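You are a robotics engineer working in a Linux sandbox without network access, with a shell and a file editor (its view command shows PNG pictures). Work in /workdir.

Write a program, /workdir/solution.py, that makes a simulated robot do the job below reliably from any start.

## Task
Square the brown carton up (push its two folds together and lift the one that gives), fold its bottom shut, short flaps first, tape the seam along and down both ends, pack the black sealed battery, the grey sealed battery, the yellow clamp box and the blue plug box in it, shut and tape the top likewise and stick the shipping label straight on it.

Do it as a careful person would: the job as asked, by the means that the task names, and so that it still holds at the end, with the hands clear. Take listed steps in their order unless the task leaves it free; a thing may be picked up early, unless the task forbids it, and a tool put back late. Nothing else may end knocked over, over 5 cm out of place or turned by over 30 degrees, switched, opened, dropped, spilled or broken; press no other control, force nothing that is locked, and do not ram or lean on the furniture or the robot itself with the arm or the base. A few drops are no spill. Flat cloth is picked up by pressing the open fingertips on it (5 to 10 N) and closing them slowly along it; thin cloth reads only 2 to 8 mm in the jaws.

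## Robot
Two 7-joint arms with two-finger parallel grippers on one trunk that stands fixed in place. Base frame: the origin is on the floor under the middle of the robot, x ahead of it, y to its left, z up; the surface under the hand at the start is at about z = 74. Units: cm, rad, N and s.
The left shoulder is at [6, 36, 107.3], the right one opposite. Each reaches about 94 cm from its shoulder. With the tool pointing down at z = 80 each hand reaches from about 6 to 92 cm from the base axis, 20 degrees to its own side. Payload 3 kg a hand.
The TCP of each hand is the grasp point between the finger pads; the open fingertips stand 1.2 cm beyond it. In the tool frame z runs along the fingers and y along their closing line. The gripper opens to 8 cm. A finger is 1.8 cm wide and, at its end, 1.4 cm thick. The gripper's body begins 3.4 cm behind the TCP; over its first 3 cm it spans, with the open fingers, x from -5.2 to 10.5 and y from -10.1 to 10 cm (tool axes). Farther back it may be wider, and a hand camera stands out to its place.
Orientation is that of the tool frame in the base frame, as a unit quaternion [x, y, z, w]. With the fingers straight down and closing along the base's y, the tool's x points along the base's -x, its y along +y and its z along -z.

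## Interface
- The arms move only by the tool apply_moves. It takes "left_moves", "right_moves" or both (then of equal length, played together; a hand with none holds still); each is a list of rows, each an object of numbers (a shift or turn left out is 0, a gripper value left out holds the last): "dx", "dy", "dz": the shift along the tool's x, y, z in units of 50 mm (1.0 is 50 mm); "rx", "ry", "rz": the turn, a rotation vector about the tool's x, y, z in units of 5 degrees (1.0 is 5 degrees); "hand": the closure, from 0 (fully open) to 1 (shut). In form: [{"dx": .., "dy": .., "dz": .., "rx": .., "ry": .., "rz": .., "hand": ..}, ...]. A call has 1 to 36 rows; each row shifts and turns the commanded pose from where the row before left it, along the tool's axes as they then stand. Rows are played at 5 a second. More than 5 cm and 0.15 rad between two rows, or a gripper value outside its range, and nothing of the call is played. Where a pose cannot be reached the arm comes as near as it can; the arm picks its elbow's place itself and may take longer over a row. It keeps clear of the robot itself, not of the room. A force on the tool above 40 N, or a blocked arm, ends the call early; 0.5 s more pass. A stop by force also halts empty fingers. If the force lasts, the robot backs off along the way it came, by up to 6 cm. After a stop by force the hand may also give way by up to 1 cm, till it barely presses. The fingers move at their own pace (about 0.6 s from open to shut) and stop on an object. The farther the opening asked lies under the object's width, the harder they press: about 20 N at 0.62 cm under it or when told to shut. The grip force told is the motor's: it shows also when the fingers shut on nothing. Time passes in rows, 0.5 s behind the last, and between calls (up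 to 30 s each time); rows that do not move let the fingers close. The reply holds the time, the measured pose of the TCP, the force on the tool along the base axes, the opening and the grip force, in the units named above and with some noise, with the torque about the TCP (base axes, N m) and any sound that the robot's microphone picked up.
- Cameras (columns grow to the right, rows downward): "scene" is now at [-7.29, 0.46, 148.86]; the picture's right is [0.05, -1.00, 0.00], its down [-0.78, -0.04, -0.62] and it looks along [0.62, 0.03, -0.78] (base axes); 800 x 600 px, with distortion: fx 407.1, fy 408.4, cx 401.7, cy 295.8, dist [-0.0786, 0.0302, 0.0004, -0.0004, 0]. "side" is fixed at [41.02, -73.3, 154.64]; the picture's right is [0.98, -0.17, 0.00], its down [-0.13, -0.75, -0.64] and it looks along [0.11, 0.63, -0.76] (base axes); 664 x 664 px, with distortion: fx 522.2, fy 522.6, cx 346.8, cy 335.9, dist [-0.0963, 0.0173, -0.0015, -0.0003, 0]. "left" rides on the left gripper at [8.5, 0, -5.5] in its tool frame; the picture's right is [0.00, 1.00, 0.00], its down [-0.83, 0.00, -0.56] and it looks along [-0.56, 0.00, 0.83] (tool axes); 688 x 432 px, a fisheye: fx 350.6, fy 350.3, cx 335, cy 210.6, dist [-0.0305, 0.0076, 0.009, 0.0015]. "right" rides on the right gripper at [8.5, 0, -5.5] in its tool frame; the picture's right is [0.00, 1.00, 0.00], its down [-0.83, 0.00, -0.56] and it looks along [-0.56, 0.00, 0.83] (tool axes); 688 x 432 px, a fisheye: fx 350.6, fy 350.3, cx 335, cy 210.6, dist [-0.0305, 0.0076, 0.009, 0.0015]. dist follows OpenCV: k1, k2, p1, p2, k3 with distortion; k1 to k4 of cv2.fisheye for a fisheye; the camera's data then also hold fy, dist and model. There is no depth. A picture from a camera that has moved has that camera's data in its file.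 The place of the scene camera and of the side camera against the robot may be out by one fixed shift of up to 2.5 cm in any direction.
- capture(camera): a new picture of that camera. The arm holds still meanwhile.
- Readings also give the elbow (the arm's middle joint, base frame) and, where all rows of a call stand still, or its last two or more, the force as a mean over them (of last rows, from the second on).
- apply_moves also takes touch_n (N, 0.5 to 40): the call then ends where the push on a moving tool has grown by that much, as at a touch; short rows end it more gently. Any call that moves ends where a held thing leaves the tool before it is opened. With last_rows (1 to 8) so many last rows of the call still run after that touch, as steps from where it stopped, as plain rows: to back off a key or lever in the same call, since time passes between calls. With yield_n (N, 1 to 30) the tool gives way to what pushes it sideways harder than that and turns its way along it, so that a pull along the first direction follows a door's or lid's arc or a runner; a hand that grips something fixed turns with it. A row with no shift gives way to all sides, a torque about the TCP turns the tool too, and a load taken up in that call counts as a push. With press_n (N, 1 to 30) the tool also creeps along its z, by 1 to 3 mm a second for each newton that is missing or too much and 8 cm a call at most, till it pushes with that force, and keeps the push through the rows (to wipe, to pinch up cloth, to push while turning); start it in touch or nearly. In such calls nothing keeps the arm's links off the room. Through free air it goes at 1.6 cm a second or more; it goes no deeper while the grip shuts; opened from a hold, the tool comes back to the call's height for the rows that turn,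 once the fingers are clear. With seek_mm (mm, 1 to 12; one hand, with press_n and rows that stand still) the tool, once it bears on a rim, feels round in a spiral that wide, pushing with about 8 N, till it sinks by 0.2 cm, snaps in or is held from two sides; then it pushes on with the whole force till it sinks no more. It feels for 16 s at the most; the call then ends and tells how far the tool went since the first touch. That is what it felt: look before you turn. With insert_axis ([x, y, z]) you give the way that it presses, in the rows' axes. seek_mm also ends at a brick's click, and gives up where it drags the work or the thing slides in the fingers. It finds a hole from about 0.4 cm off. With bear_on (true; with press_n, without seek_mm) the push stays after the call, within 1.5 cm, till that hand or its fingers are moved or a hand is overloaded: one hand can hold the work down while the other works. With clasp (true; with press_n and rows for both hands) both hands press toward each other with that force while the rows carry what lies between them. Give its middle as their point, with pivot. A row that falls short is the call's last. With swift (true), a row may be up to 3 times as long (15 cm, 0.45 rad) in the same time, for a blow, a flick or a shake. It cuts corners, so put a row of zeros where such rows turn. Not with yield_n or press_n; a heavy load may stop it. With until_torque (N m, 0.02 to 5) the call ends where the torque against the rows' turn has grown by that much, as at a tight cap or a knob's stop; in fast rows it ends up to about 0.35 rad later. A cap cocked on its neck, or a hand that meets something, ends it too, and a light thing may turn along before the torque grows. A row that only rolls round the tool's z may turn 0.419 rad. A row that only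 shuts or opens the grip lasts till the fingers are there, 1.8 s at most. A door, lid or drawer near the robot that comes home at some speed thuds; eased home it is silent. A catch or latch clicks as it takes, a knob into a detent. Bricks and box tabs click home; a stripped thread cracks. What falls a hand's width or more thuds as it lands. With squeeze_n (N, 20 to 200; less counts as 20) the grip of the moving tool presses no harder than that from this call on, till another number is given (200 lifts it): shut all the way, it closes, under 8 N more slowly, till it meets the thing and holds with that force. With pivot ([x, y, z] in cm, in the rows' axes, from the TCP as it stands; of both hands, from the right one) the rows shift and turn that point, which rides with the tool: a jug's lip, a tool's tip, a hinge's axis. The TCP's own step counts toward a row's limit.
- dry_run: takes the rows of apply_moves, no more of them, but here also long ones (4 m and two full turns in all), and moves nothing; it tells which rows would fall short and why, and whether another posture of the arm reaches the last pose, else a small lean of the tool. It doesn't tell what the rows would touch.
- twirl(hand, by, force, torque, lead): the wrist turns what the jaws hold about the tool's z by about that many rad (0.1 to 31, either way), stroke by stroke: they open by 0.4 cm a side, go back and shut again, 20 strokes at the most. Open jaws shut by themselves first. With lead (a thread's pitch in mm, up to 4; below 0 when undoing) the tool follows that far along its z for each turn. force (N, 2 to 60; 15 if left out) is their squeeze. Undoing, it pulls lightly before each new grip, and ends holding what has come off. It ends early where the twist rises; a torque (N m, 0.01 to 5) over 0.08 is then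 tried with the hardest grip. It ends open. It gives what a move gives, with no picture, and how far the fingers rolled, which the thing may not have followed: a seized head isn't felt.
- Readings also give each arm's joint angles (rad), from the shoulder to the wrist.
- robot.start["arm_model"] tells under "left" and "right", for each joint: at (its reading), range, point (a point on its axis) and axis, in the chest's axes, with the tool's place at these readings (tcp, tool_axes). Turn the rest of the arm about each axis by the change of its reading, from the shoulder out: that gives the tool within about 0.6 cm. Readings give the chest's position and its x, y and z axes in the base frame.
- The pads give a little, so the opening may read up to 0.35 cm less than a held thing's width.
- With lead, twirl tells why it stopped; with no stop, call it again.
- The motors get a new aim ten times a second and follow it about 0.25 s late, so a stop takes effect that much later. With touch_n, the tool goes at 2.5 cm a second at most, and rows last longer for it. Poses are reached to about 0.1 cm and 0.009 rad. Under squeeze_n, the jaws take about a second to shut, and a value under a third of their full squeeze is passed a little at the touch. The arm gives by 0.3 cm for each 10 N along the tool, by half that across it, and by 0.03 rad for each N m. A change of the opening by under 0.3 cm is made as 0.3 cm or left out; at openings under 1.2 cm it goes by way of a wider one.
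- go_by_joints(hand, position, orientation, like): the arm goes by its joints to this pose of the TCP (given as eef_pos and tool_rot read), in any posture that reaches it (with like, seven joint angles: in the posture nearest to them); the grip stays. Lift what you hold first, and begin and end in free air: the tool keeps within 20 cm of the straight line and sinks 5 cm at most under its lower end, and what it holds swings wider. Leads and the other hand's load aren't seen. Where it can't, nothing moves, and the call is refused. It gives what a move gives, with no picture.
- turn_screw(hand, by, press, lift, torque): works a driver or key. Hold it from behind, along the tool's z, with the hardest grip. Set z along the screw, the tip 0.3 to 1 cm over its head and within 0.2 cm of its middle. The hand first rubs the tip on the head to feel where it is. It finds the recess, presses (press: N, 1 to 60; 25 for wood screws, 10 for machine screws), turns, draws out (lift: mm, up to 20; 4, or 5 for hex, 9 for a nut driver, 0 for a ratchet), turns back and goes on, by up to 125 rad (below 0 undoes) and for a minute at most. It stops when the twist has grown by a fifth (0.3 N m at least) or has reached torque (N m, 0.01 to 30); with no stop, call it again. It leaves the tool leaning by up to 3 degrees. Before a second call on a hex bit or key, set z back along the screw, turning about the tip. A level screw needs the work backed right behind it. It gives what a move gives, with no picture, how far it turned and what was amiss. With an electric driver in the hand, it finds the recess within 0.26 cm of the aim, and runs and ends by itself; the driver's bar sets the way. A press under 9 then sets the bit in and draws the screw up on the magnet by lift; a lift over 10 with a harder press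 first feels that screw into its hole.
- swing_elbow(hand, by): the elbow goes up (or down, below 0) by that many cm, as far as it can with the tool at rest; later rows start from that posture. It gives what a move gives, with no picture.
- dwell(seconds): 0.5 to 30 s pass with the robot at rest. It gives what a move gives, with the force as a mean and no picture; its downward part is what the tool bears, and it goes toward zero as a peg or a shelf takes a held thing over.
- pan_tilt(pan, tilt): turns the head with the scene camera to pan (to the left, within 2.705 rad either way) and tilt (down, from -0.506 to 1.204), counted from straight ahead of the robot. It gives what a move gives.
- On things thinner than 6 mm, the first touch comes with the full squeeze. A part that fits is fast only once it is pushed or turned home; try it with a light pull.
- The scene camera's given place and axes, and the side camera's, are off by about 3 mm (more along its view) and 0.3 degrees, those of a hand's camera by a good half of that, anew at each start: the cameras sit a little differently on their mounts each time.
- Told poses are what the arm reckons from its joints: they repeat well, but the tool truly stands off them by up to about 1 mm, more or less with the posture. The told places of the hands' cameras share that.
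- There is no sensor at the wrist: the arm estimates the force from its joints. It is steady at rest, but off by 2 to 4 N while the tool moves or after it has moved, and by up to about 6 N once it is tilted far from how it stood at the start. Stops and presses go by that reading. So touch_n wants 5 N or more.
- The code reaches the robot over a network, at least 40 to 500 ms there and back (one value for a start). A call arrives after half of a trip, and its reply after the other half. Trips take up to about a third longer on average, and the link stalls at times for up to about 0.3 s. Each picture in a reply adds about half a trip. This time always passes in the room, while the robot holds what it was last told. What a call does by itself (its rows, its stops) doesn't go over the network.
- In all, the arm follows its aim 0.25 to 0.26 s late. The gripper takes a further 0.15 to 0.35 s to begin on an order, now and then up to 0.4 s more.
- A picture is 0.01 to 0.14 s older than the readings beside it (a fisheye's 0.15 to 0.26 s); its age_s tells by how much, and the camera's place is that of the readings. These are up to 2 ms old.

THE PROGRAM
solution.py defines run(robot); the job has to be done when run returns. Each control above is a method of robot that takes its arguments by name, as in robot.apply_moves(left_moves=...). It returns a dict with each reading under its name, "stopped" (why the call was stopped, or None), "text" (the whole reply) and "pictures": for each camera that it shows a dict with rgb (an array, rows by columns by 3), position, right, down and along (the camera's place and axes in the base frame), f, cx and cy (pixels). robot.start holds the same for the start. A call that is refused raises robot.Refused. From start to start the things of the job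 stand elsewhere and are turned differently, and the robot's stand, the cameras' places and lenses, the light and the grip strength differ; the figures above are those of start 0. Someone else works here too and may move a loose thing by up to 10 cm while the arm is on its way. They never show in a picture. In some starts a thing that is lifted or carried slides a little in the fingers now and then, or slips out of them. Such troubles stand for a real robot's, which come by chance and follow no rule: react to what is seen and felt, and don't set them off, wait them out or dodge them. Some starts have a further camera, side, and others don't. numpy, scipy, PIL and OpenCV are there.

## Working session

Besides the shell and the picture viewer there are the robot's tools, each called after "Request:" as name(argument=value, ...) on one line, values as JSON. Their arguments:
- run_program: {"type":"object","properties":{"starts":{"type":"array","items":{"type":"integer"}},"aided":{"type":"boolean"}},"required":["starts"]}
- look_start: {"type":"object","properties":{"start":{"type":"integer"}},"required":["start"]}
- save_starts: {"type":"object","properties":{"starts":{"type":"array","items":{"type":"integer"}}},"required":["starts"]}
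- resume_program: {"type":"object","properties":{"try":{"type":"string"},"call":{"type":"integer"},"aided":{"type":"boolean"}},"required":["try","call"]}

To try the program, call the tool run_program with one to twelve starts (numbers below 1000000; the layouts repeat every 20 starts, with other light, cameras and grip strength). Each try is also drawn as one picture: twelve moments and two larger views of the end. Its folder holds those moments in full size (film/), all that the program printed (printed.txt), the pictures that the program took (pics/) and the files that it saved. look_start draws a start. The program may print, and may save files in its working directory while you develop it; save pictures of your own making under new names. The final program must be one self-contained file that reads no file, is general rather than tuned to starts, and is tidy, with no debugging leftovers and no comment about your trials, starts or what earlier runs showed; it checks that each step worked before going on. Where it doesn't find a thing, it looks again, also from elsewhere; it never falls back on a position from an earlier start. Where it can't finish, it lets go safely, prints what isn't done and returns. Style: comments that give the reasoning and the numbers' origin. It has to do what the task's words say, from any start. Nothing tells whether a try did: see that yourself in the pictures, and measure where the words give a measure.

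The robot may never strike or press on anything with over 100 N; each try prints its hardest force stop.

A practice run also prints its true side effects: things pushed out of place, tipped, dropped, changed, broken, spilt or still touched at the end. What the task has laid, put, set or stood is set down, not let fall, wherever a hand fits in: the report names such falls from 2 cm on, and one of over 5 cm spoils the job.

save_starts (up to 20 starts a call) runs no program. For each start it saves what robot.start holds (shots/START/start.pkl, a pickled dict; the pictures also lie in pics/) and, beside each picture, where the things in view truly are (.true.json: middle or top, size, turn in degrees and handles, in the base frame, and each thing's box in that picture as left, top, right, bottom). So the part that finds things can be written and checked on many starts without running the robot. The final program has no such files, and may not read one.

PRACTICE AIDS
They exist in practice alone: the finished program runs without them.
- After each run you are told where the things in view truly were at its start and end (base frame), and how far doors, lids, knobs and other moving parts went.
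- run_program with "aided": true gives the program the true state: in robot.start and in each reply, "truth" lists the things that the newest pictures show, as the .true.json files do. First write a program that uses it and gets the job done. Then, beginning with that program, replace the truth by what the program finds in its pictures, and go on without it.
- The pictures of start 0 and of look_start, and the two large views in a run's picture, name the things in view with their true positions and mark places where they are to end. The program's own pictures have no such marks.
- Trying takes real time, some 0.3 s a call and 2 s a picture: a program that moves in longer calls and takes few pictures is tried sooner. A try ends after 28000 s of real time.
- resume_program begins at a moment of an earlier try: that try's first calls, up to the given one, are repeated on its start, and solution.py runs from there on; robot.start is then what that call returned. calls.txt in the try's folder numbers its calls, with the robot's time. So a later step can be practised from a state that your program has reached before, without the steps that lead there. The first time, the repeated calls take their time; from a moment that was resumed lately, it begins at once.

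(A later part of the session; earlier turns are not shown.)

View /workdir/v/a.png

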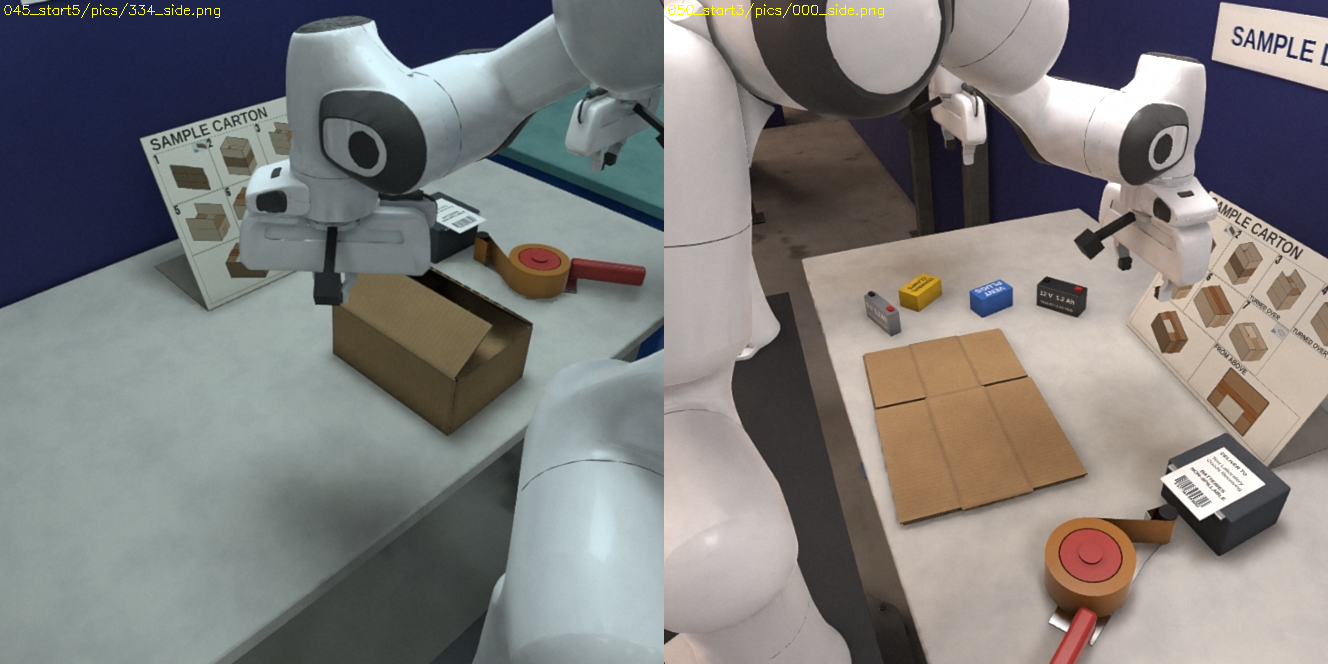

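```bash
cd /workdir && ls && cat p1_core.py
```

```text
aid.py
base.py
cam.py
camlib.py
col.py
cv.py
e1.py
e10.py
e11.py
e12.py
e13.py
e2.py
e3.py
e4.py
e5.py
e6.py
e7.py
e8.py
e9.py
k1.py
k2.py
k3.py
k4.py
kin.py
ld.py
lg
mont.py
p1_core.py
p2_vision.py
pics
runs
rv.py
shots
solution.py
start0
sv.py
t1.py
t10.py
t2.py
t3.py
t4.py
t5.py
t6.py
t7.py
t8.py
t9.py
v
vt.py
"""Erects a flat carton, packs it, tapes it shut and labels it, with two arms.

Lengths are in cm, forces in N and angles in degrees unless said otherwise. A pose is a pair
(position, rotation matrix) of a hand's TCP in the base frame. The sizes of the carton, the
goods, the tape gun and the label are those of the things themselves; where they stand is taken
from pictures alone.
"""
import math

import cv2
import numpy as np
from scipy.spatial.transform import Rotation

X, Y, Z = np.eye(3)
HANDS = ('left', 'right')
SIDE = {'left': 1, 'right': -1}
TABLE = 74.0                        # height of the table's top
OPEN = 8.0                          # widest opening of the jaws


class Trouble(Exception):
    """A step did not come out as it should."""


# ------------------------------------------------------------------------------ geometry

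def V(*values):
    return np.array(values, float)


def sin(deg):
    return math.sin(math.radians(deg))


def cos(deg):
    return math.cos(math.radians(deg))


def unit(v):
    return np.asarray(v, float) / np.linalg.norm(v)


def wrap(deg, period=360.0):
    return (deg + period / 2) % period - period / 2


def heading(deg):
    return V(cos(deg), sin(deg), 0)


def bearing(v):
    return math.degrees(math.atan2(v[1], v[0]))


def rot(axis, deg):
    return Rotation.from_rotvec(unit(axis) * math.radians(deg)).as_matrix()


def angle_between(a, b):
    return math.degrees(Rotation.from_matrix(a.T @ b).magnitude())


def frame(z, x):
    """The axes whose z is `z` and whose x lies as near to `x` as it can."""
    z = unit(z)
    x = unit(x - z * (x @ z))
    return np.column_stack([x, np.cross(z, x), z])


def slant(toward, deg):
    """The direction that leaves the straight way down by `deg` toward a level direction."""
    return toward * sin(deg) - Z * cos(deg)


DOWN = frame(-Z, -X)
# The middle of the fingertips' end and its two corners, in the tool's axes.
TIP, TIP_FORE, TIP_AFT = V(0, 0, 1.2), V(0.9, 0, 1.2), V(-0.9, 0, 1.2)


def put(point, axes, part):
    """The pose that brings `part` of the hand to `point`."""
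    return point - axes @ part, axes


def shifted(pose, by):
    return pose[0] + by, pose[1]


class Place:
    """A frame that stands on the table; calling it turns a pose in that frame into a base pose."""

    def __init__(self, x, y, yaw):
        self.x, self.y, self.yaw = x, y, yaw
        self.origin, self.axes = V(x, y, TABLE), rot(Z, yaw)

    def __call__(self, point, axes, part=V(0, 0, 0)):
        return put(self.point(point), self.axes @ axes, part)

    def point(self, local):
        return self.origin + np.asarray(local, float) @ self.axes.T

    def local(self, point):
        return (np.asarray(point, float) - self.origin) @ self.axes

    def apart(self, other):
        return math.hypot(self.x - other.x, self.y - other.y)

    def __repr__(self):
        return '(%.1f, %.1f, %.1f deg)' % (self.x, self.y, self.yaw)


# ------------------------------------------------------------------------------ moving

class Arms:
    """Turns poses into the relative rows of apply_moves, and keeps the newest readings."""

    def __init__(self, robot):
        self.robot = robot
        self.now = dict(robot.start)
        self.aim = {hand: self.pose(hand) for hand in HANDS}
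        self.asked = {hand: self.gap(hand) for hand in HANDS}
        self.heard = ''

    def pose(self, hand):
        return (V(*self.now[hand + '_eef_pos']),
                Rotation.from_quat(self.now[hand + '_tool_rot']).as_matrix())

    def force(self, hand):
        return V(*self.now[hand + '_force'])

    def torque(self, hand):
        return V(*self.now[hand + '_wrist_torque'])

    def gap(self, hand):
        return self.now[hand + '_finger_gap']

    def take(self, reply):
        self.now.update(reply)
        self.heard += ' ' + str(reply.get('heard') or '')
        return reply

    def settle(self, *hands):
        """After a stop or a press the robot goes on from where the hand is, not from its aim."""
        for hand in hands:
            self.aim[hand] = self.pose(hand)

    @staticmethod
    def rows(start, path):
        (p, axes), rows = start, []
        for q, turned, gap in path:
            shift = axes.T @ (q - p) / 5.0
            turn = np.degrees(Rotation.from_matrix(axes.T @ turned).as_rotvec()) / 5.0
            row = dict(zip(('dx', 'dy', 'dz', 'rx', 'ry', 'rz'), map(float, [*shift, *turn])))
            if gap is not None:
                row['hand'] = float(np.clip(1 - gap / OPEN, 0, 1))
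            rows.append(row)
            p, axes = q, turned
        return rows

    def paths(self, ways, step, turn, gap):
        """Cuts the ways into rows of at most `step` cm and `turn` degrees, the hands in time."""
        last = {hand: self.aim[hand] for hand in ways}
        paths = {hand: [] for hand in ways}
        for k in range(max(map(len, ways.values()))):
            goals = {hand: way[min(k, len(way) - 1)] for hand, way in ways.items()}
            count = max(max(1, math.ceil(np.linalg.norm(goal[0] - last[hand][0]) / step),
                            math.ceil(angle_between(goal[1], last[hand][1]) / turn))
                        for hand, goal in goals.items())
            for hand, goal in goals.items():
                p, axes = last[hand]
                about = Rotation.from_matrix(axes.T @ goal[1]).as_rotvec()
                for part in np.arange(1, count + 1) / count:
                    paths[hand].append((p + (goal[0] - p) * part,
                                        axes @ Rotation.from_rotvec(about * part).as_matrix(),
                                        goal[2] if len(goal) > 2 else gap))
                last[hand] = goal[:2]
        return paths

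    def go(self, left=None, right=None, step=4.5, turn=8.0, gap=None, may_stop=False, **options):
        """Moves one hand or both through poses (each may carry an opening as a third entry).

        Returns why it stopped early, if that is allowed or asked for with touch_n.
        """
        ways = {hand: way if isinstance(way, list) else [way]
                for hand, way in zip(HANDS, (left, right)) if way is not None}
        paths = self.paths(ways, step, turn, gap)
        self.heard = ''
        for first in range(0, len(next(iter(paths.values()))), 36):
            parts = {hand: path[first:first + 36] for hand, path in paths.items()}
            moves = {hand + '_moves': self.rows(self.aim[hand], part) for hand, part in parts.items()}
            reply = self.take(self.robot.apply_moves(**moves, **options))
            for hand, part in parts.items():
                self.aim[hand] = part[-1][:2]
                if part[-1][2] is not None:
                    self.asked[hand] = part[-1][2]
            short = [key for key in reply if 'out of reach' in key]
            stopped = reply.get('stopped') or (short and '%s %s' % (short[0], reply[short[0]]))
            if stopped or 'press_n' in options:
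                self.settle(*ways)
            if stopped:
                if may_stop or ('touch_n' in options and not short):
                    return stopped
                raise Trouble(stopped)
        return None

    def one(self, hand, way, **options):
        return self.go(**{hand: way}, **options)

    def jaws(self, gap, *hands, **options):
        self.take(self.robot.apply_moves(**{hand + '_moves': [dict(hand=float(1 - gap / OPEN))]
                                            for hand in hands}, **options))
        self.asked.update({hand: gap for hand in hands})

    def bear(self, hand, newtons, rows=5):
        """Presses along the fingers and keeps the push while the other hand works."""
        self.one(hand, [self.aim[hand]] * rows, press_n=newtons, bear_on=True)

    def wait(self, seconds):
        self.take(self.robot.dwell(seconds=seconds))
```

```bash
cd /workdir && cat p2_vision.py && cat t8.py && cat vt.py
```

```text
# ------------------------------------------------------------------------------ pictures

CAMERA_AT = V(8.5, 0, -5.5)         # a hand's camera and its line of sight, in the tool's axes
CAMERA_ALONG = V(-0.5625, 0, 0.8268)


def look_pose(eye, target, back):
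    """The pose from which a hand's camera at `eye` looks at `target`, the tool's x toward `back`."""
    axes = frame(target - eye, back) @ frame(CAMERA_ALONG, X).T
    return put(eye, axes, CAMERA_AT)


def ramp(value, zero, one):
    return np.clip((value - zero) / (one - zero), 0, 1)


def sample(image, uv):
    uv = np.asarray(uv, np.float32)
    return cv2.remap(image, uv[..., 0], uv[..., 1], cv2.INTER_LINEAR)


class View:
    """A picture with its camera. Colours are logarithms of ratios to the table's light grey,
    which takes out the camera's exposure and colour cast."""

    def __init__(self, data, shift=V(0, 0, 0), hand=None):
        self.eye = V(*data['position']) + shift
        self.axes = np.array([data['right'], data['down'], data['along']], float)
        self.focal = V(data['f'], data.get('fy', data['f']))
        self.middle = V(data['cx'], data['cy'])
        self.fisheye = data.get('model') == 'fisheye'
        self.dist = V(*data.get('dist', [0] * 5))
        rgb = cv2.GaussianBlur(np.asarray(data['rgb'], np.float32), (0, 0), 0.8)
        self.size = rgb.shape[1::-1]
        grid = np.dstack(np.meshgrid(np.arange(1.5, self.size[0], 4), np.arange(1.5, self.size[1], 4)))
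        rays = self.rays(grid).reshape(*grid.shape[:2], 3)
        seen = self.past_fingers(rays, *hand) if hand else np.ones(grid.shape[:2], bool)
        seen &= sample(rgb, grid).max(2) > 6            # a fisheye's corners are black
        self.seen = cv2.resize(seen.astype(np.float32), self.size)
        log = np.log(rgb + 4)                           # the 4 keeps dark pixels from running wild
        log -= self.table_colour(sample(log, grid), rays, seen)
        self.rgb = np.exp(log)
        self.light = log.mean(2)
        self.red, self.yellow = log[..., 0] - log[..., 1], log[..., 1] - log[..., 2]
        self.maps = {}

    def project(self, points):
        c = (np.asarray(points, float) - self.eye) @ self.axes.T
        k = self.dist
        if self.fisheye:
            r = np.hypot(c[..., 0], c[..., 1]) + 1e-9
            t = np.minimum(np.arctan2(r, c[..., 2]), 1.5)
            xy = c[..., :2] * (t * (1 + k[0] * t**2 + k[1] * t**4 + k[2] * t**6 + k[3] * t**8) / r)[..., None]
        else:
            x, y = np.moveaxis(np.clip(c[..., :2] / np.maximum(c[..., 2:], 1e-3), -1.6, 1.6), -1, 0)
            r2 = x * x + y * y
            gain = 1 + k[0] * r2 + k[1] * r2**2 + k[4] * r2**3
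            xy = np.stack([x * gain + 2 * k[2] * x * y + k[3] * (r2 + 2 * x * x),
                           y * gain + k[2] * (r2 + 2 * y * y) + 2 * k[3] * x * y], -1)
        return xy * self.focal + self.middle

    def rays(self, uv):
        lens = np.array([[self.focal[0], 0, self.middle[0]], [0, self.focal[1], self.middle[1]], [0, 0, 1]])
        undo = cv2.fisheye.undistortPoints if self.fisheye else cv2.undistortPoints
        flat = undo(np.asarray(uv, float).reshape(-1, 1, 2), lens, self.dist).reshape(-1, 2)
        return np.c_[flat, np.ones(len(flat))] @ self.axes

    @staticmethod
    def past_fingers(rays, axes, gap):
        """Which rays miss the hand's own fingers, whose near faces lie at x = 0.9 (1.3 with a margin)."""
        d = rays @ axes
        far = (1.3 - CAMERA_AT[0]) / np.minimum(d[..., 0], -1e-6)
        y, z = far * d[..., 1], CAMERA_AT[2] + far * d[..., 2]
        return (z > 1.7) | ((z > -1.8) & (np.abs(y) < 0.75 * (gap / 2 - 0.5)))

    def table_colour(self, log, rays, seen):
        """The colour of the lighter half of the nearly grey pixels where the table should be."""
        spot = self.eye + rays * ((TABLE - self.eye[2]) / np.minimum(rays[..., 2:], -1e-6))
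        grey = seen & (np.abs(np.diff(log, axis=2) + 0.04).max(2) < 0.14)
        there = grey & (np.abs(spot[..., 0] - 65) < 30) & (np.abs(spot[..., 1]) < 52)
        pixels = log[there if there.sum() > 200 else grey if grey.sum() > 50 else seen]
        return np.median(pixels[pixels.mean(1) >= np.median(pixels.mean(1))], axis=0)

    def shade(self):
        """The table's own brightness, which falls off in soft shadows and toward the corners."""
        light, red, yellow = (cv2.resize(m, None, fx=0.125, fy=0.125, interpolation=cv2.INTER_AREA)
                              for m in (self.light, self.red, self.yellow))
        bare = (np.abs(red) < 0.05) & (np.abs(yellow) < 0.04) & (light > -0.6) & (light < 0.2)
        for _ in range(2):
            weight = bare.astype(np.float32) + 1e-4
            level = cv2.GaussianBlur(np.where(bare, light, 0) * weight, (0, 0), 4) / cv2.GaussianBlur(weight, (0, 0), 4)
            bare &= light > level - 0.08
        return cv2.resize(level, self.size)

    def colour(self, kind):
        """Two maps from 0 to 1: how much a pixel is of that colour, and one that drops at its edge.

        Against the table (red over green, green over blue) card reads (0.2, 0.3), tape
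        (0.4, 0.6), the yellow box (0.2, 1.0), the blue one (-0.4, -0.6) and the gun (0.7, 0);
        in brightness the grey battery reads -0.3 to -0.8 and the black one -0.8 to -1.5.
        """
        if kind not in self.maps:
            red, yellow = self.red, self.yellow
            warm, off_brown = 0.55 * red + 0.83 * yellow, np.abs(0.83 * red - 0.55 * yellow)
            grey = np.maximum(ramp(np.hypot(red, yellow + 0.06), 0.26, 0.16), ramp(red - np.abs(yellow), 0.2, 0.4))
            edge = None
            if kind == 'brown':
                area = ramp(warm, 0.10, 0.26) * ramp(off_brown, 0.30, 0.18)
            elif kind == 'tape':
                area = ramp(warm, 0.50, 0.60) * ramp(off_brown, 0.30, 0.18)
            elif kind == 'yellow':
                area = ramp(yellow - red, 0.25, 0.55)
            elif kind == 'blue':
                area = ramp(-red - yellow, 0.2, 0.5)
            elif kind == 'red':
                area = ramp(red - np.abs(yellow), 0.15, 0.42)
            elif kind == 'cream':
                area = ramp(yellow, 0.0, 0.035) * ramp(self.light, -1.3, -0.9)
            elif kind == 'white':
                area = ramp(self.light, -0.9, -0.2) * ramp(np.abs(warm), 0.28, 0.12)
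            else:
                dark = self.shade() - self.light
                if kind == 'black':
                    area, edge = grey * ramp(dark, 0.55, 0.85), grey * ramp(dark, 0, 0.75)
                else:
                    area, edge = grey * ramp(dark, 0.10, 0.24) * ramp(dark, 1.2, 0.9), grey * ramp(dark, 0, 0.4)
            self.maps[kind] = area.astype(np.float32), (area if edge is None else edge).astype(np.float32)
        return self.maps[kind]

    def share(self, kind, points):
        """The part of these points that shows the colour; nan where they can't be seen."""
        uv = self.project(np.reshape(points, (1, -1, 3)))
        seen = sample(self.seen, uv) > 0.9
        return float(sample(self.colour(kind)[0], uv)[seen].mean()) if seen.mean() > 0.3 else math.nan


# ------------------------------------------------------------------------------ fitting shapes
# A shape is an array of flat four-sided faces. It is first slid over the coloured area of the
# pictures, then its outline is drawn onto their edges.

def face(corner, a, b):
    return [corner, corner + a, corner + a + b, corner + b]


def block(low, high):
    low, high = V(*low), V(*high)
    sides = np.diag(high - low)
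    return np.array([face(start, sign * sides[k - 1], sign * sides[k - 2])
                     for k in range(3) for start, sign in ((low, 1), (high, -1))])


def disc(middle, radius):
    rim = [middle + radius * heading(a) for a in range(0, 360, 15)]
    return np.array([[rim[k], rim[k + 1], rim[-k - 2], rim[-k - 1]] for k in range(11)])


def overlap(views, kind, faces):
    """The area (cm2) that the shape covers in the right colour, less that in a wrong one."""
    t = np.arange(3)[:, None] / 3
    rims = (faces[:, :, None] * (1 - t) + np.roll(faces, -1, 1)[:, :, None] * t).reshape(len(faces), -1, 3)
    total = 0.0
    for view in views:
        uv = view.project(rims)
        low = np.clip(uv.min((0, 1)), 0, view.size).astype(int)
        high = np.clip(uv.max((0, 1)) + 2, 0, view.size).astype(int)
        if (high - low).min() < 2:
            continue
        mask = np.zeros((high - low)[::-1], np.uint8)
        for rim in np.round((uv - low) * 8).astype(np.int32):
            cv2.fillPoly(mask, [rim], 1, shift=3)
        if ('vote', kind) not in view.maps:
            view.maps['vote', kind] = (2 * view.colour(kind)[0] - 1) * view.seen
        votes = view.maps['vote', kind][low[1]:high[1], low[0]:high[0]]
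        pixel = np.linalg.norm(faces.mean((0, 1)) - view.eye) / view.focal[0]
        total += cv2.mean(votes, mask)[0] * cv2.countNonZero(mask) * pixel**2
    return total


def climb(worth, start, steps, halvings=3):
    """Pattern search for the greatest worth."""
    best, steps = V(*start), V(*steps)
    most = worth(best)
    for _ in range(halvings + 1):
        for _ in range(12):
            before = most
            for change in np.diag(steps)[steps > 0]:
                for trial in (best + change, best - change):
                    value = worth(trial)
                    if value > most:
                        best, most = trial, value
                        break
            if most == before:
                break
        steps = steps / 2
    return best, most


def outline(view, faces, spacing=5.0):
    """Points on the shape's silhouette: face, corner, part of the edge, and outward normal in the picture."""
    ends = np.roll(faces, -1, 1)
    counts = np.clip(np.linalg.norm(view.project(ends) - view.project(faces), axis=2) / spacing, 1, 40).astype(int)
    which, corner = np.divmod(np.repeat(np.arange(counts.size), counts.ravel()), 4)
    part = np.concatenate([(np.arange(n) + 0.5) / n for n in counts.ravel()])[:, None]
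    along = ends[which, corner] - faces[which, corner]
    points = faces[which, corner] + part * along
    sight = points - view.eye
    across = np.cross(along, sight)
    across *= (np.linalg.norm(sight, axis=1) / view.focal[0] / (np.linalg.norm(across, axis=1) + 1e-9))[:, None]
    fences = np.cross(faces - view.eye, ends - view.eye).reshape(-1, 3)

    def covered(rays):
        side = (rays @ fences.T).reshape(len(rays), -1, 4)
        return ((side > 0).all(2) | (side < 0).all(2)).any(1)

    ahead, behind = covered(sight + 0.7 * across), covered(sight - 0.7 * across)
    uv = view.project(points)
    tangent = view.project(points + 0.01 * along) - uv
    normal = tangent[:, ::-1] * (1, -1) / (np.linalg.norm(tangent, axis=1, keepdims=True) + 1e-9)
    outward = view.project(points + across * np.where(behind, 1, -1)[:, None]) - uv
    normal *= np.sign((normal * outward).sum(1))[:, None]
    keep = (ahead != behind) & (sample(view.seen, uv[None])[0] > 0.99)
    return which[keep], corner[keep], part[keep], normal[keep]


def on_edges(faces, which, corner, part):
    return faces[which, corner] * (1 - part) + faces[which, (corner + 1) % 4] * part


def find_edges(view, kind, uv, normal, reach):
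    """How far along each normal (px) the colour ends at a sharp edge; nan where it doesn't."""
    offsets = np.arange(-reach - 3, reach + 3.1, 0.5)
    line = uv[:, None] + normal[:, None] * offsets[:, None]
    rgb, inside = sample(view.rgb, line), sample(view.colour(kind)[1], line)
    sharp = np.linalg.norm(rgb[:, 7:-3] - rgb[:, 3:-7], axis=2) / (np.linalg.norm(rgb[:, 5:-5], axis=2) + 0.5)
    drop = inside[:, :-10] - inside[:, 10:]
    offsets = offsets[5:-5]
    good = (drop > (0.15 if kind in ('grey', 'black') else 0.35)) & (sample(view.seen, line)[:, 5:-5] > 0.99)
    rows = np.arange(len(uv))
    best = (sharp * drop * good * np.exp(-(offsets / (1.5 * reach))**2))[:, 1:-1].argmax(1) + 1
    before, peak, after = (np.linalg.norm(rgb[rows, best + k + 7] - rgb[rows, best + k + 3], axis=1) for k in (-1, 0, 1))
    fine = np.clip((after - before) / np.maximum(4 * peak - 2 * before - 2 * after, 1e-6), -1.5, 1.5)
    return np.where(good[rows, best] & (sharp[rows, best] > 0.035), offsets[best] + 0.5 * fine, np.nan)


def refine(views, kind, shape, start, spread, reaches=(1.2, 0.8, 0.5, 0.35)):
    """Least squares on the outline. `spread` tells how far each number may be off its start.

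    Returns the numbers, and the part of the outline that lies on an edge within 0.3 cm.
    """
    start, spread = V(*start), V(*spread)
    best, support = start.copy(), 0.0
    for reach in reaches:
        faces, marks = shape(best), []
        for view in views:
            *where, normal = outline(view, faces)
            if len(normal):
                pixel = np.linalg.norm(faces.mean((0, 1)) - view.eye) / view.focal[0]
                uv = view.project(on_edges(faces, *where))
                found = find_edges(view, kind, uv, normal, int(np.clip(reach / pixel, 3, 30)))
                marks.append((view, where, normal, (uv * normal).sum(1) + found, pixel))
        if not marks:
            return start, 0.0

        def misses(numbers):
            moved = shape(numbers)
            return np.concatenate([((view.project(on_edges(moved, *where)) * normal).sum(1) - edge) * pixel
                                   for view, where, normal, edge, pixel in marks])

        miss = misses(best)
        hit = ~np.isnan(miss)
        slope = np.column_stack([(misses(best + 0.01 * change) - miss)[hit] * 100 for change in np.diag(spread)])
        step = np.zeros(len(best))
        for scale in (reach, reach / 2, reach / 3):
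            # Neighbouring points share their errors, so each counts as if it were 0.4 cm off.
            weight = 1 / (1 + ((miss[hit] + slope @ step) / scale)**2)**2 / 0.4**2
            step = np.linalg.solve(slope.T @ (slope * weight[:, None]) + np.eye(len(best)),
                                   -slope.T @ (weight * miss[hit]) - (best - start) / spread)
        best = best + step * spread
        support = float((np.abs(miss[hit] + slope @ step) < 0.3).sum() / max(len(miss), 12))
    return best, support


def standing(faces):
    """A rigid shape as a function of x, y and yaw."""
    return lambda numbers: Place(*numbers[:3]).point(faces)


def match(views, kind, faces, starts, steps=(1.6, 1.6, 16)):
    """The best place of a rigid shape near these starts, and how well it fits there (0 to 1)."""
    shape = standing(faces)
    rough = max((climb(lambda p: overlap(views, kind, shape(p)), start, steps, 2) for start in starts),
                key=lambda found: found[1])[0]
    numbers, support = refine(views, kind, shape, rough, (2, 2, 15))
    inner = faces.mean((0, 1)) + 0.7 * (faces - faces.mean((0, 1)))
    filled = [view.share(kind, Place(*numbers).point([inner, (inner + inner.mean(1, keepdims=True)) / 2] * 1))
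              for view in views]
    filled = [value for value in filled if not math.isnan(value)]
    return Place(*numbers), support * min(1.0, np.mean(filled) / 0.7) if filled else 0.0


# A plan of the table in cells of 0.5 cm: rows along x, columns along y.
PLAN_X, PLAN_Y = np.arange(10, 125, 0.5), np.arange(-100, 100, 0.5)
PLAN = np.dstack(np.meshgrid(PLAN_X, PLAN_Y, indexing='ij'))


def plan_of(view, image):
    return sample(image * view.seen, view.project(np.dstack([PLAN, np.full(PLAN.shape[:2], TABLE)])))


def spots(view, kind, height, blur, within, count):
    """The places where the colour is densest, taken to lie at that height over the table."""
    dense = cv2.GaussianBlur(plan_of(view, view.colour(kind)[0]) * within, (0, 0), 2 * blur)
    found = []
    while len(found) < count and dense.max() > 0.2:
        spot = PLAN[np.unravel_index(dense.argmax(), dense.shape)]
        found.append(spot + (view.eye[:2] - spot) * height / (view.eye[2] - TABLE))
        dense[np.linalg.norm(PLAN - spot, axis=2) < 4 * blur] = 0
    return found


# ------------------------------------------------------------------------------ the things

# Colour, length, width and height of the goods.
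GOODS = {'yellow clamp box': ('yellow', 8.5, 5.0, 4.0), 'blue plug box': ('blue', 8.0, 4.5, 4.5),
         'black sealed battery': ('black', 9.7, 4.3, 5.2), 'grey sealed battery': ('grey', 9.7, 2.5, 5.2)}
TERMINALS = 0.6                     # they stand out of a battery's top by this much

# The carton: half its length and width to the middle of the board, the board and a flap's width.
LONG, SHORT, BOARD, FLAP = 12.17, 8.68, 0.35, 8.6
# The height of the short flaps' creases when it stands on its open top flaps, and on its shut bottom.
ON_FLAPS, ON_BOTTOM = 18.3, 9.95
# Flat or as a tube its frame lies in the middle of the long wall that is on the table, with x
# toward the fold that has to be lifted. The upper layer's slots lie one short wall from the other fold.
FLAT = block((-11.9, -13.7, 0), (29.1, 13.7, 0.9))
SLOT = 2 * SHORT - LONG

# The tape gun lies on its side: the red handle and the red hub of the roll.
HUB = V(3.62, 1.02, 5.55)
GUN = np.concatenate([block((-15.2, -2.8, 1.4), (-2.3, -0.85, 4.4)), disc(HUB, 3.75)])
# The label lies on its feeder, x pointing away from its free end.
LABEL_HIGH = 7.5
LABEL = np.array([face(V(-5.7, -3.8, 0), 11.4 * X, 7.6 * Y)])
# The face of the instruction card leans back from its foot.
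LEAFLET = np.array([face(V(0, -21, 0), 42 * Y, V(15.7, 0, 26.5))])
FEEDER = block((-3.0, -5.9, 0), (8.3, 5.9, LABEL_HIGH))


def tube(numbers):
    """The carton lying with open ends: x, y, yaw and the angle of its short walls."""
    rise = 2 * (SHORT + BOARD / 2) * V(cos(numbers[3]), 0, sin(numbers[3]))
    near, along, deep = V(-LONG - BOARD / 2, -13.55, 0), (2 * LONG + BOARD) * X, 27.1 * Y
    return Place(*numbers[:3]).point([face(near, along, deep), face(near + rise, along, deep),
                                      face(near, rise, deep), face(near + along, rise, deep)])


def carton(numbers, crease):
    """The standing carton: x, y, yaw, its skew, and how far the flaps at +y, -y, +x and -x are folded in."""
    a, b = LONG + BOARD / 2, SHORT + BOARD / 2
    faces = [face(V(-a, -b, 0), 2 * a * X, 2 * b * Y)]
    for (out, along, far, half, high), fold in zip(((Y, X, b, a, crease + BOARD), (-Y, X, b, a, crease + BOARD),
                                                    (X, Y, a, b, crease), (-X, Y, a, b, crease)), numbers[4:]):
        faces.append(face(far * out - half * along, 2 * half * along, high * Z))
        half -= 0.4
        faces.append(face((far - 0.1) * out - half * along + high * Z, 2 * half * along,
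                          FLAP * (Z * cos(fold) - out * sin(fold))))
    faces = np.array(faces)
    faces[..., 0] += faces[..., 1] * sin(numbers[3])
    return Place(*numbers[:3]).point(faces)


class Item:
    """One of the goods as it lies: `size` is along its place's x, along its y, and upward."""

    def __init__(self, name, place, size):
        self.name, self.place, self.size = name, place, size

    def faces(self):
        return self.place.point(item_faces(self.size))


def item_faces(size):
    return block((-size[0] / 2, -size[1] / 2, 0), (size[0] / 2, size[1] / 2, size[2]))


def see_item(views, name, starts):
    """Tries the three faces it may lie on; the one it is meant to stand on wins a near tie."""
    kind, long, wide, high = GOODS[name]
    best, best_fit = None, 0.0
    for size, doubt in (((long, wide, high), 0), ((long, high, wide), 0.08), ((max(wide, high), min(wide, high), long), 0.12)):
        place, fit = match(views, kind, item_faces(size), starts)
        if fit - doubt > best_fit:
            best, best_fit = Item(name, place, size), fit - doubt
        if best_fit > 0.9:
            break
    return best, best_fit


def search_item(view, name, within):
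    found = [see_item([view], name, [(*spot, yaw) for yaw in (0, 60, 120)])
             for spot in spots(view, GOODS[name][0], 2.5, 1.5, within, 3)]
    return max(found + [(None, 0.0)], key=lambda pair: pair[1])


def search_flat(view, within):
    """The flat carton, turned the way its dark slots tell."""
    middle = FLAT.mean((0, 1))
    spot = spots(view, 'brown', 0.9, 7, within, 1)
    if not spot:
        return None, 0.0
    place, fit = match([view], 'brown', FLAT - middle * X, [(*spot[0], yaw) for yaw in (0, 60, 120)], (3, 3, 16))
    ways = [Place(*(place.origin - middle[0] * heading(yaw))[:2], wrap(yaw)) for yaw in (place.yaw, place.yaw + 180)]

    def slot_depth(way):
        lines = [[(SLOT + du, v, 1.3) for v in (-12, -10, -8, -6, 6, 8, 10, 12)] for du in np.arange(-2, 2.1, 0.2)]
        light = sample(view.light, view.project(way.point(lines))).mean(1)
        return np.median(light) - light.min()

    return max(ways, key=slot_depth), fit


def search_gun(view, within):
    found = [match([view], 'red', GUN, [(*(spot - (rot(Z, yaw) @ HUB)[:2]), yaw) for yaw in range(0, 360, 30)])
             for spot in spots(view, 'red', 5.6, 2, within, 2)]
    return max(found + [(None, 0.0)], key=lambda pair: pair[1])


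def see_label(views, starts):
    """The label on its feeder: a white patch in a dark block."""
    def worth(numbers):
        place = Place(*numbers)
        return overlap(views, 'black', place.point(FEEDER)) - 2 * overlap(views, 'black', place.point(LABEL + LABEL_HIGH * Z))

    rough = max((climb(worth, start, (2, 2, 12)) for start in starts), key=lambda found: found[1])[0]
    numbers, support = refine(views, 'white', standing(LABEL + LABEL_HIGH * Z), rough, (2, 2, 15))
    return Place(*numbers), support


def search_label(view, within):
    found = [see_label([view], [(spot[0] + dx, spot[1], yaw) for dx in (-3, 2) for yaw in (-25, 0, 25)])
             for spot in spots(view, 'black', 5, 4, within, 3)]
    return max(found + [(None, 0.0)], key=lambda pair: pair[1])


def table_edges(view):
    """The rectangle (front, back, right, left) that holds the most light grey and the least else."""
    bare = (np.abs(view.red) < 0.09) & (np.abs(view.yellow) < 0.09) & (view.light > -0.42)
    votes = plan_of(view, bare.astype(np.float32)) - 0.45
    rows, columns = slice(None), slice(*np.searchsorted(PLAN_Y, (-55, 55)))

    def best_run(values):
        sums = np.r_[0, np.cumsum(values)]
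        end = int((sums - np.minimum.accumulate(sums)).argmax())
        return slice(int(sums[:end + 1].argmin()), end)

    for _ in range(2):
        rows = best_run((votes[:, columns] - 0.1).sum(1))
        columns = best_run(votes[rows].sum(0))
    if rows.stop - rows.start < 80 or columns.stop - columns.start < 160:
        return None
    return PLAN_X[rows.start], PLAN_X[rows.stop - 1], PLAN_Y[columns.start], PLAN_Y[columns.stop - 1]


def on_table(edges, margin=0.0):
    front, back, right, left = edges
    return ((PLAN[..., 0] > front + margin) & (PLAN[..., 0] < back - margin)
            & (PLAN[..., 1] > right + margin) & (PLAN[..., 1] < left - margin))


def hidden_by(view, faces, margin):
    """The cells of the plan that this shape hides from the view."""
    points = faces.reshape(-1, 3)
    shadow = view.eye + (points - view.eye) * ((TABLE - view.eye[2]) / (points[:, 2:] - view.eye[2]))
    return footprint(shadow, margin)


def footprint(points, margin=0.0):
    """The cells of the plan within `margin` of the points' convex hull."""
    cells = (np.reshape(points, (-1, 3))[:, 1::-1] - (PLAN_Y[0], PLAN_X[0])) * 2
    mask = np.ones(PLAN.shape[:2], np.uint8)
    cv2.fillConvexPoly(mask, cv2.convexHull(np.round(cells).astype(np.int32)), 0)
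    return cv2.distanceTransform(mask, cv2.DIST_L2, 5) <= 2 * margin


def search_leaflet(view, edges):
    """The instruction card stands at the back of the table, cream against the table and the wall."""
    shape = standing(LEAFLET)
    starts = [(x, y, 0) for x in np.arange(55, edges[1] - 10, 8) for y in np.arange(edges[2] + 20, edges[3] - 19, 10)]
    starts.sort(key=lambda start: -overlap([view], 'cream', shape(start)))
    return match([view], 'cream', LEAFLET, starts[:3], (4, 4, 8))
from vt import *
ims=[]
for run in RUNS:
    T=truth(run); t0=time.time(); d=pic(run+'/pics/003_scene.png'); s=View(d); H=[hv(run+'/pics/%s.png'%n) for n in ('009_left','010_right')]
    edges=table_edges(s); flat,fit=search_flat(s,on_table(edges,-8))
    f2,fit2=match(H,'brown',FLAT,[(flat.x,flat.y,flat.yaw)])
    F=f2.point(FLAT); sh,sup=refine([s],'brown',lambda p:F-p,(f2.x-flat.x,f2.y-flat.y,0),(3,3,3),(3,2,1,.6,.4)); s.eye=s.eye+sh
    edges=table_edges(s); W=on_table(edges,1)
    print(run[9:],'edges',V(*edges),'flat %.2f %.2f'%(fit,fit2),err(f2,T['brown carton']) if 'brown carton' in T else f2,'shift',np.round(sh,1),'%.2f'%sup)
    g,gf=search_gun(s,W); l,lf=search_label(s,W); shapes=[F,g.point(GUN),l.point(LABEL+7.5*Z)]
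    known=hidden_by(s,l.point(FEEDER),1.5)|hidden_by(s,g.point(block((-15.4,-6.3,0),(15.4,6.3,5.8))),1)|hidden_by(s,F,1)
    o='   gun %.2f %s label %.2f %s'%(gf,err(g,T['red tape gun']) if 'red tape gun' in T else g,lf,err(l,T['shipping label'],90)); W2=W&~hidden_by(s,l.point(FEEDER),1)&~hidden_by(s,g.point(block((-15.4,-6.3,0),(15.4,6.3,5.8))),0)
    o2='   '
    for n in GOODS:
        it,q=search_item(s,n,W2); o2+='%s %.2f %s%s | '%(n[:4],q,err(it.place,T[n],0,180),'' if it.size==GOODS[n][1:] else ' LYING'); shapes.append(it.faces()); known|=hidden_by(s,it.faces(),1.5)
    lf,q=search_leaflet(s,edges); shapes.append(lf.point(LEAFLET)); o+=' q%.2f'%q; lf=Place(*lf.point((9.4,0,0))[:2],lf.yaw)
    print(o,'leaf',err(lf,T['carton leaflet'],90) if 'carton leaflet' in T else lf,'%.1fs'%(time.time()-t0)); print(o2)
    ims.append(draw(s,shapes)[100:420,100:750])
cv2.imwrite('v/a.png',np.vstack([np.hstack(ims[k:k+3]) for k in range(0,12,3)]))
exec(open('p1_core.py').read()+open('p2_vision.py').read())
import json,glob,time,sys
def pic(f):
    d=json.load(open(f[:-4]+'.json')); d['rgb']=cv2.imread(f)[...,::-1].copy(); return d
def hv(f,gap=8):
    d=pic(f); A=np.array([d['right'],d['down'],d['along']]).T@np.array([[0,1,0],[-.8268,0,-.5625],[-.5625,0,.8268]]); return View(d,hand=(A,gap))
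def truth(run):
    o={}
    for k,v in json.load(open(run+'/truth.json')).items():
        for t in v or []: o[t['name']]=t
    return o
def draw(view,shapes,k=1):
    im=np.clip(view.rgb*170,0,255).astype(np.uint8)[...,::-1].copy(); im[view.seen<.99]//=2
    if k!=1: im=cv2.resize(im,None,fx=k,fy=k,interpolation=cv2.INTER_CUBIC)
    for f in shapes:
        *w,n=outline(view,f,2.5)
        for u in view.project(on_edges(f,*w)): cv2.circle(im,tuple(np.round((u+.5)*k-.5).astype(int).tolist()),0,(0,255,0),-1)
    return im
def err(p,t,off=0,per=360): return '%5.1f %5.1f %4.0f'%(p.x-t['centre'][0],p.y-t['centre'][1],wrap(p.yaw-t['yaw']-off,per))
RUNS=sorted(glob.glob('runs/050_*'),key=lambda s:int(s.split('start')[1]))
```

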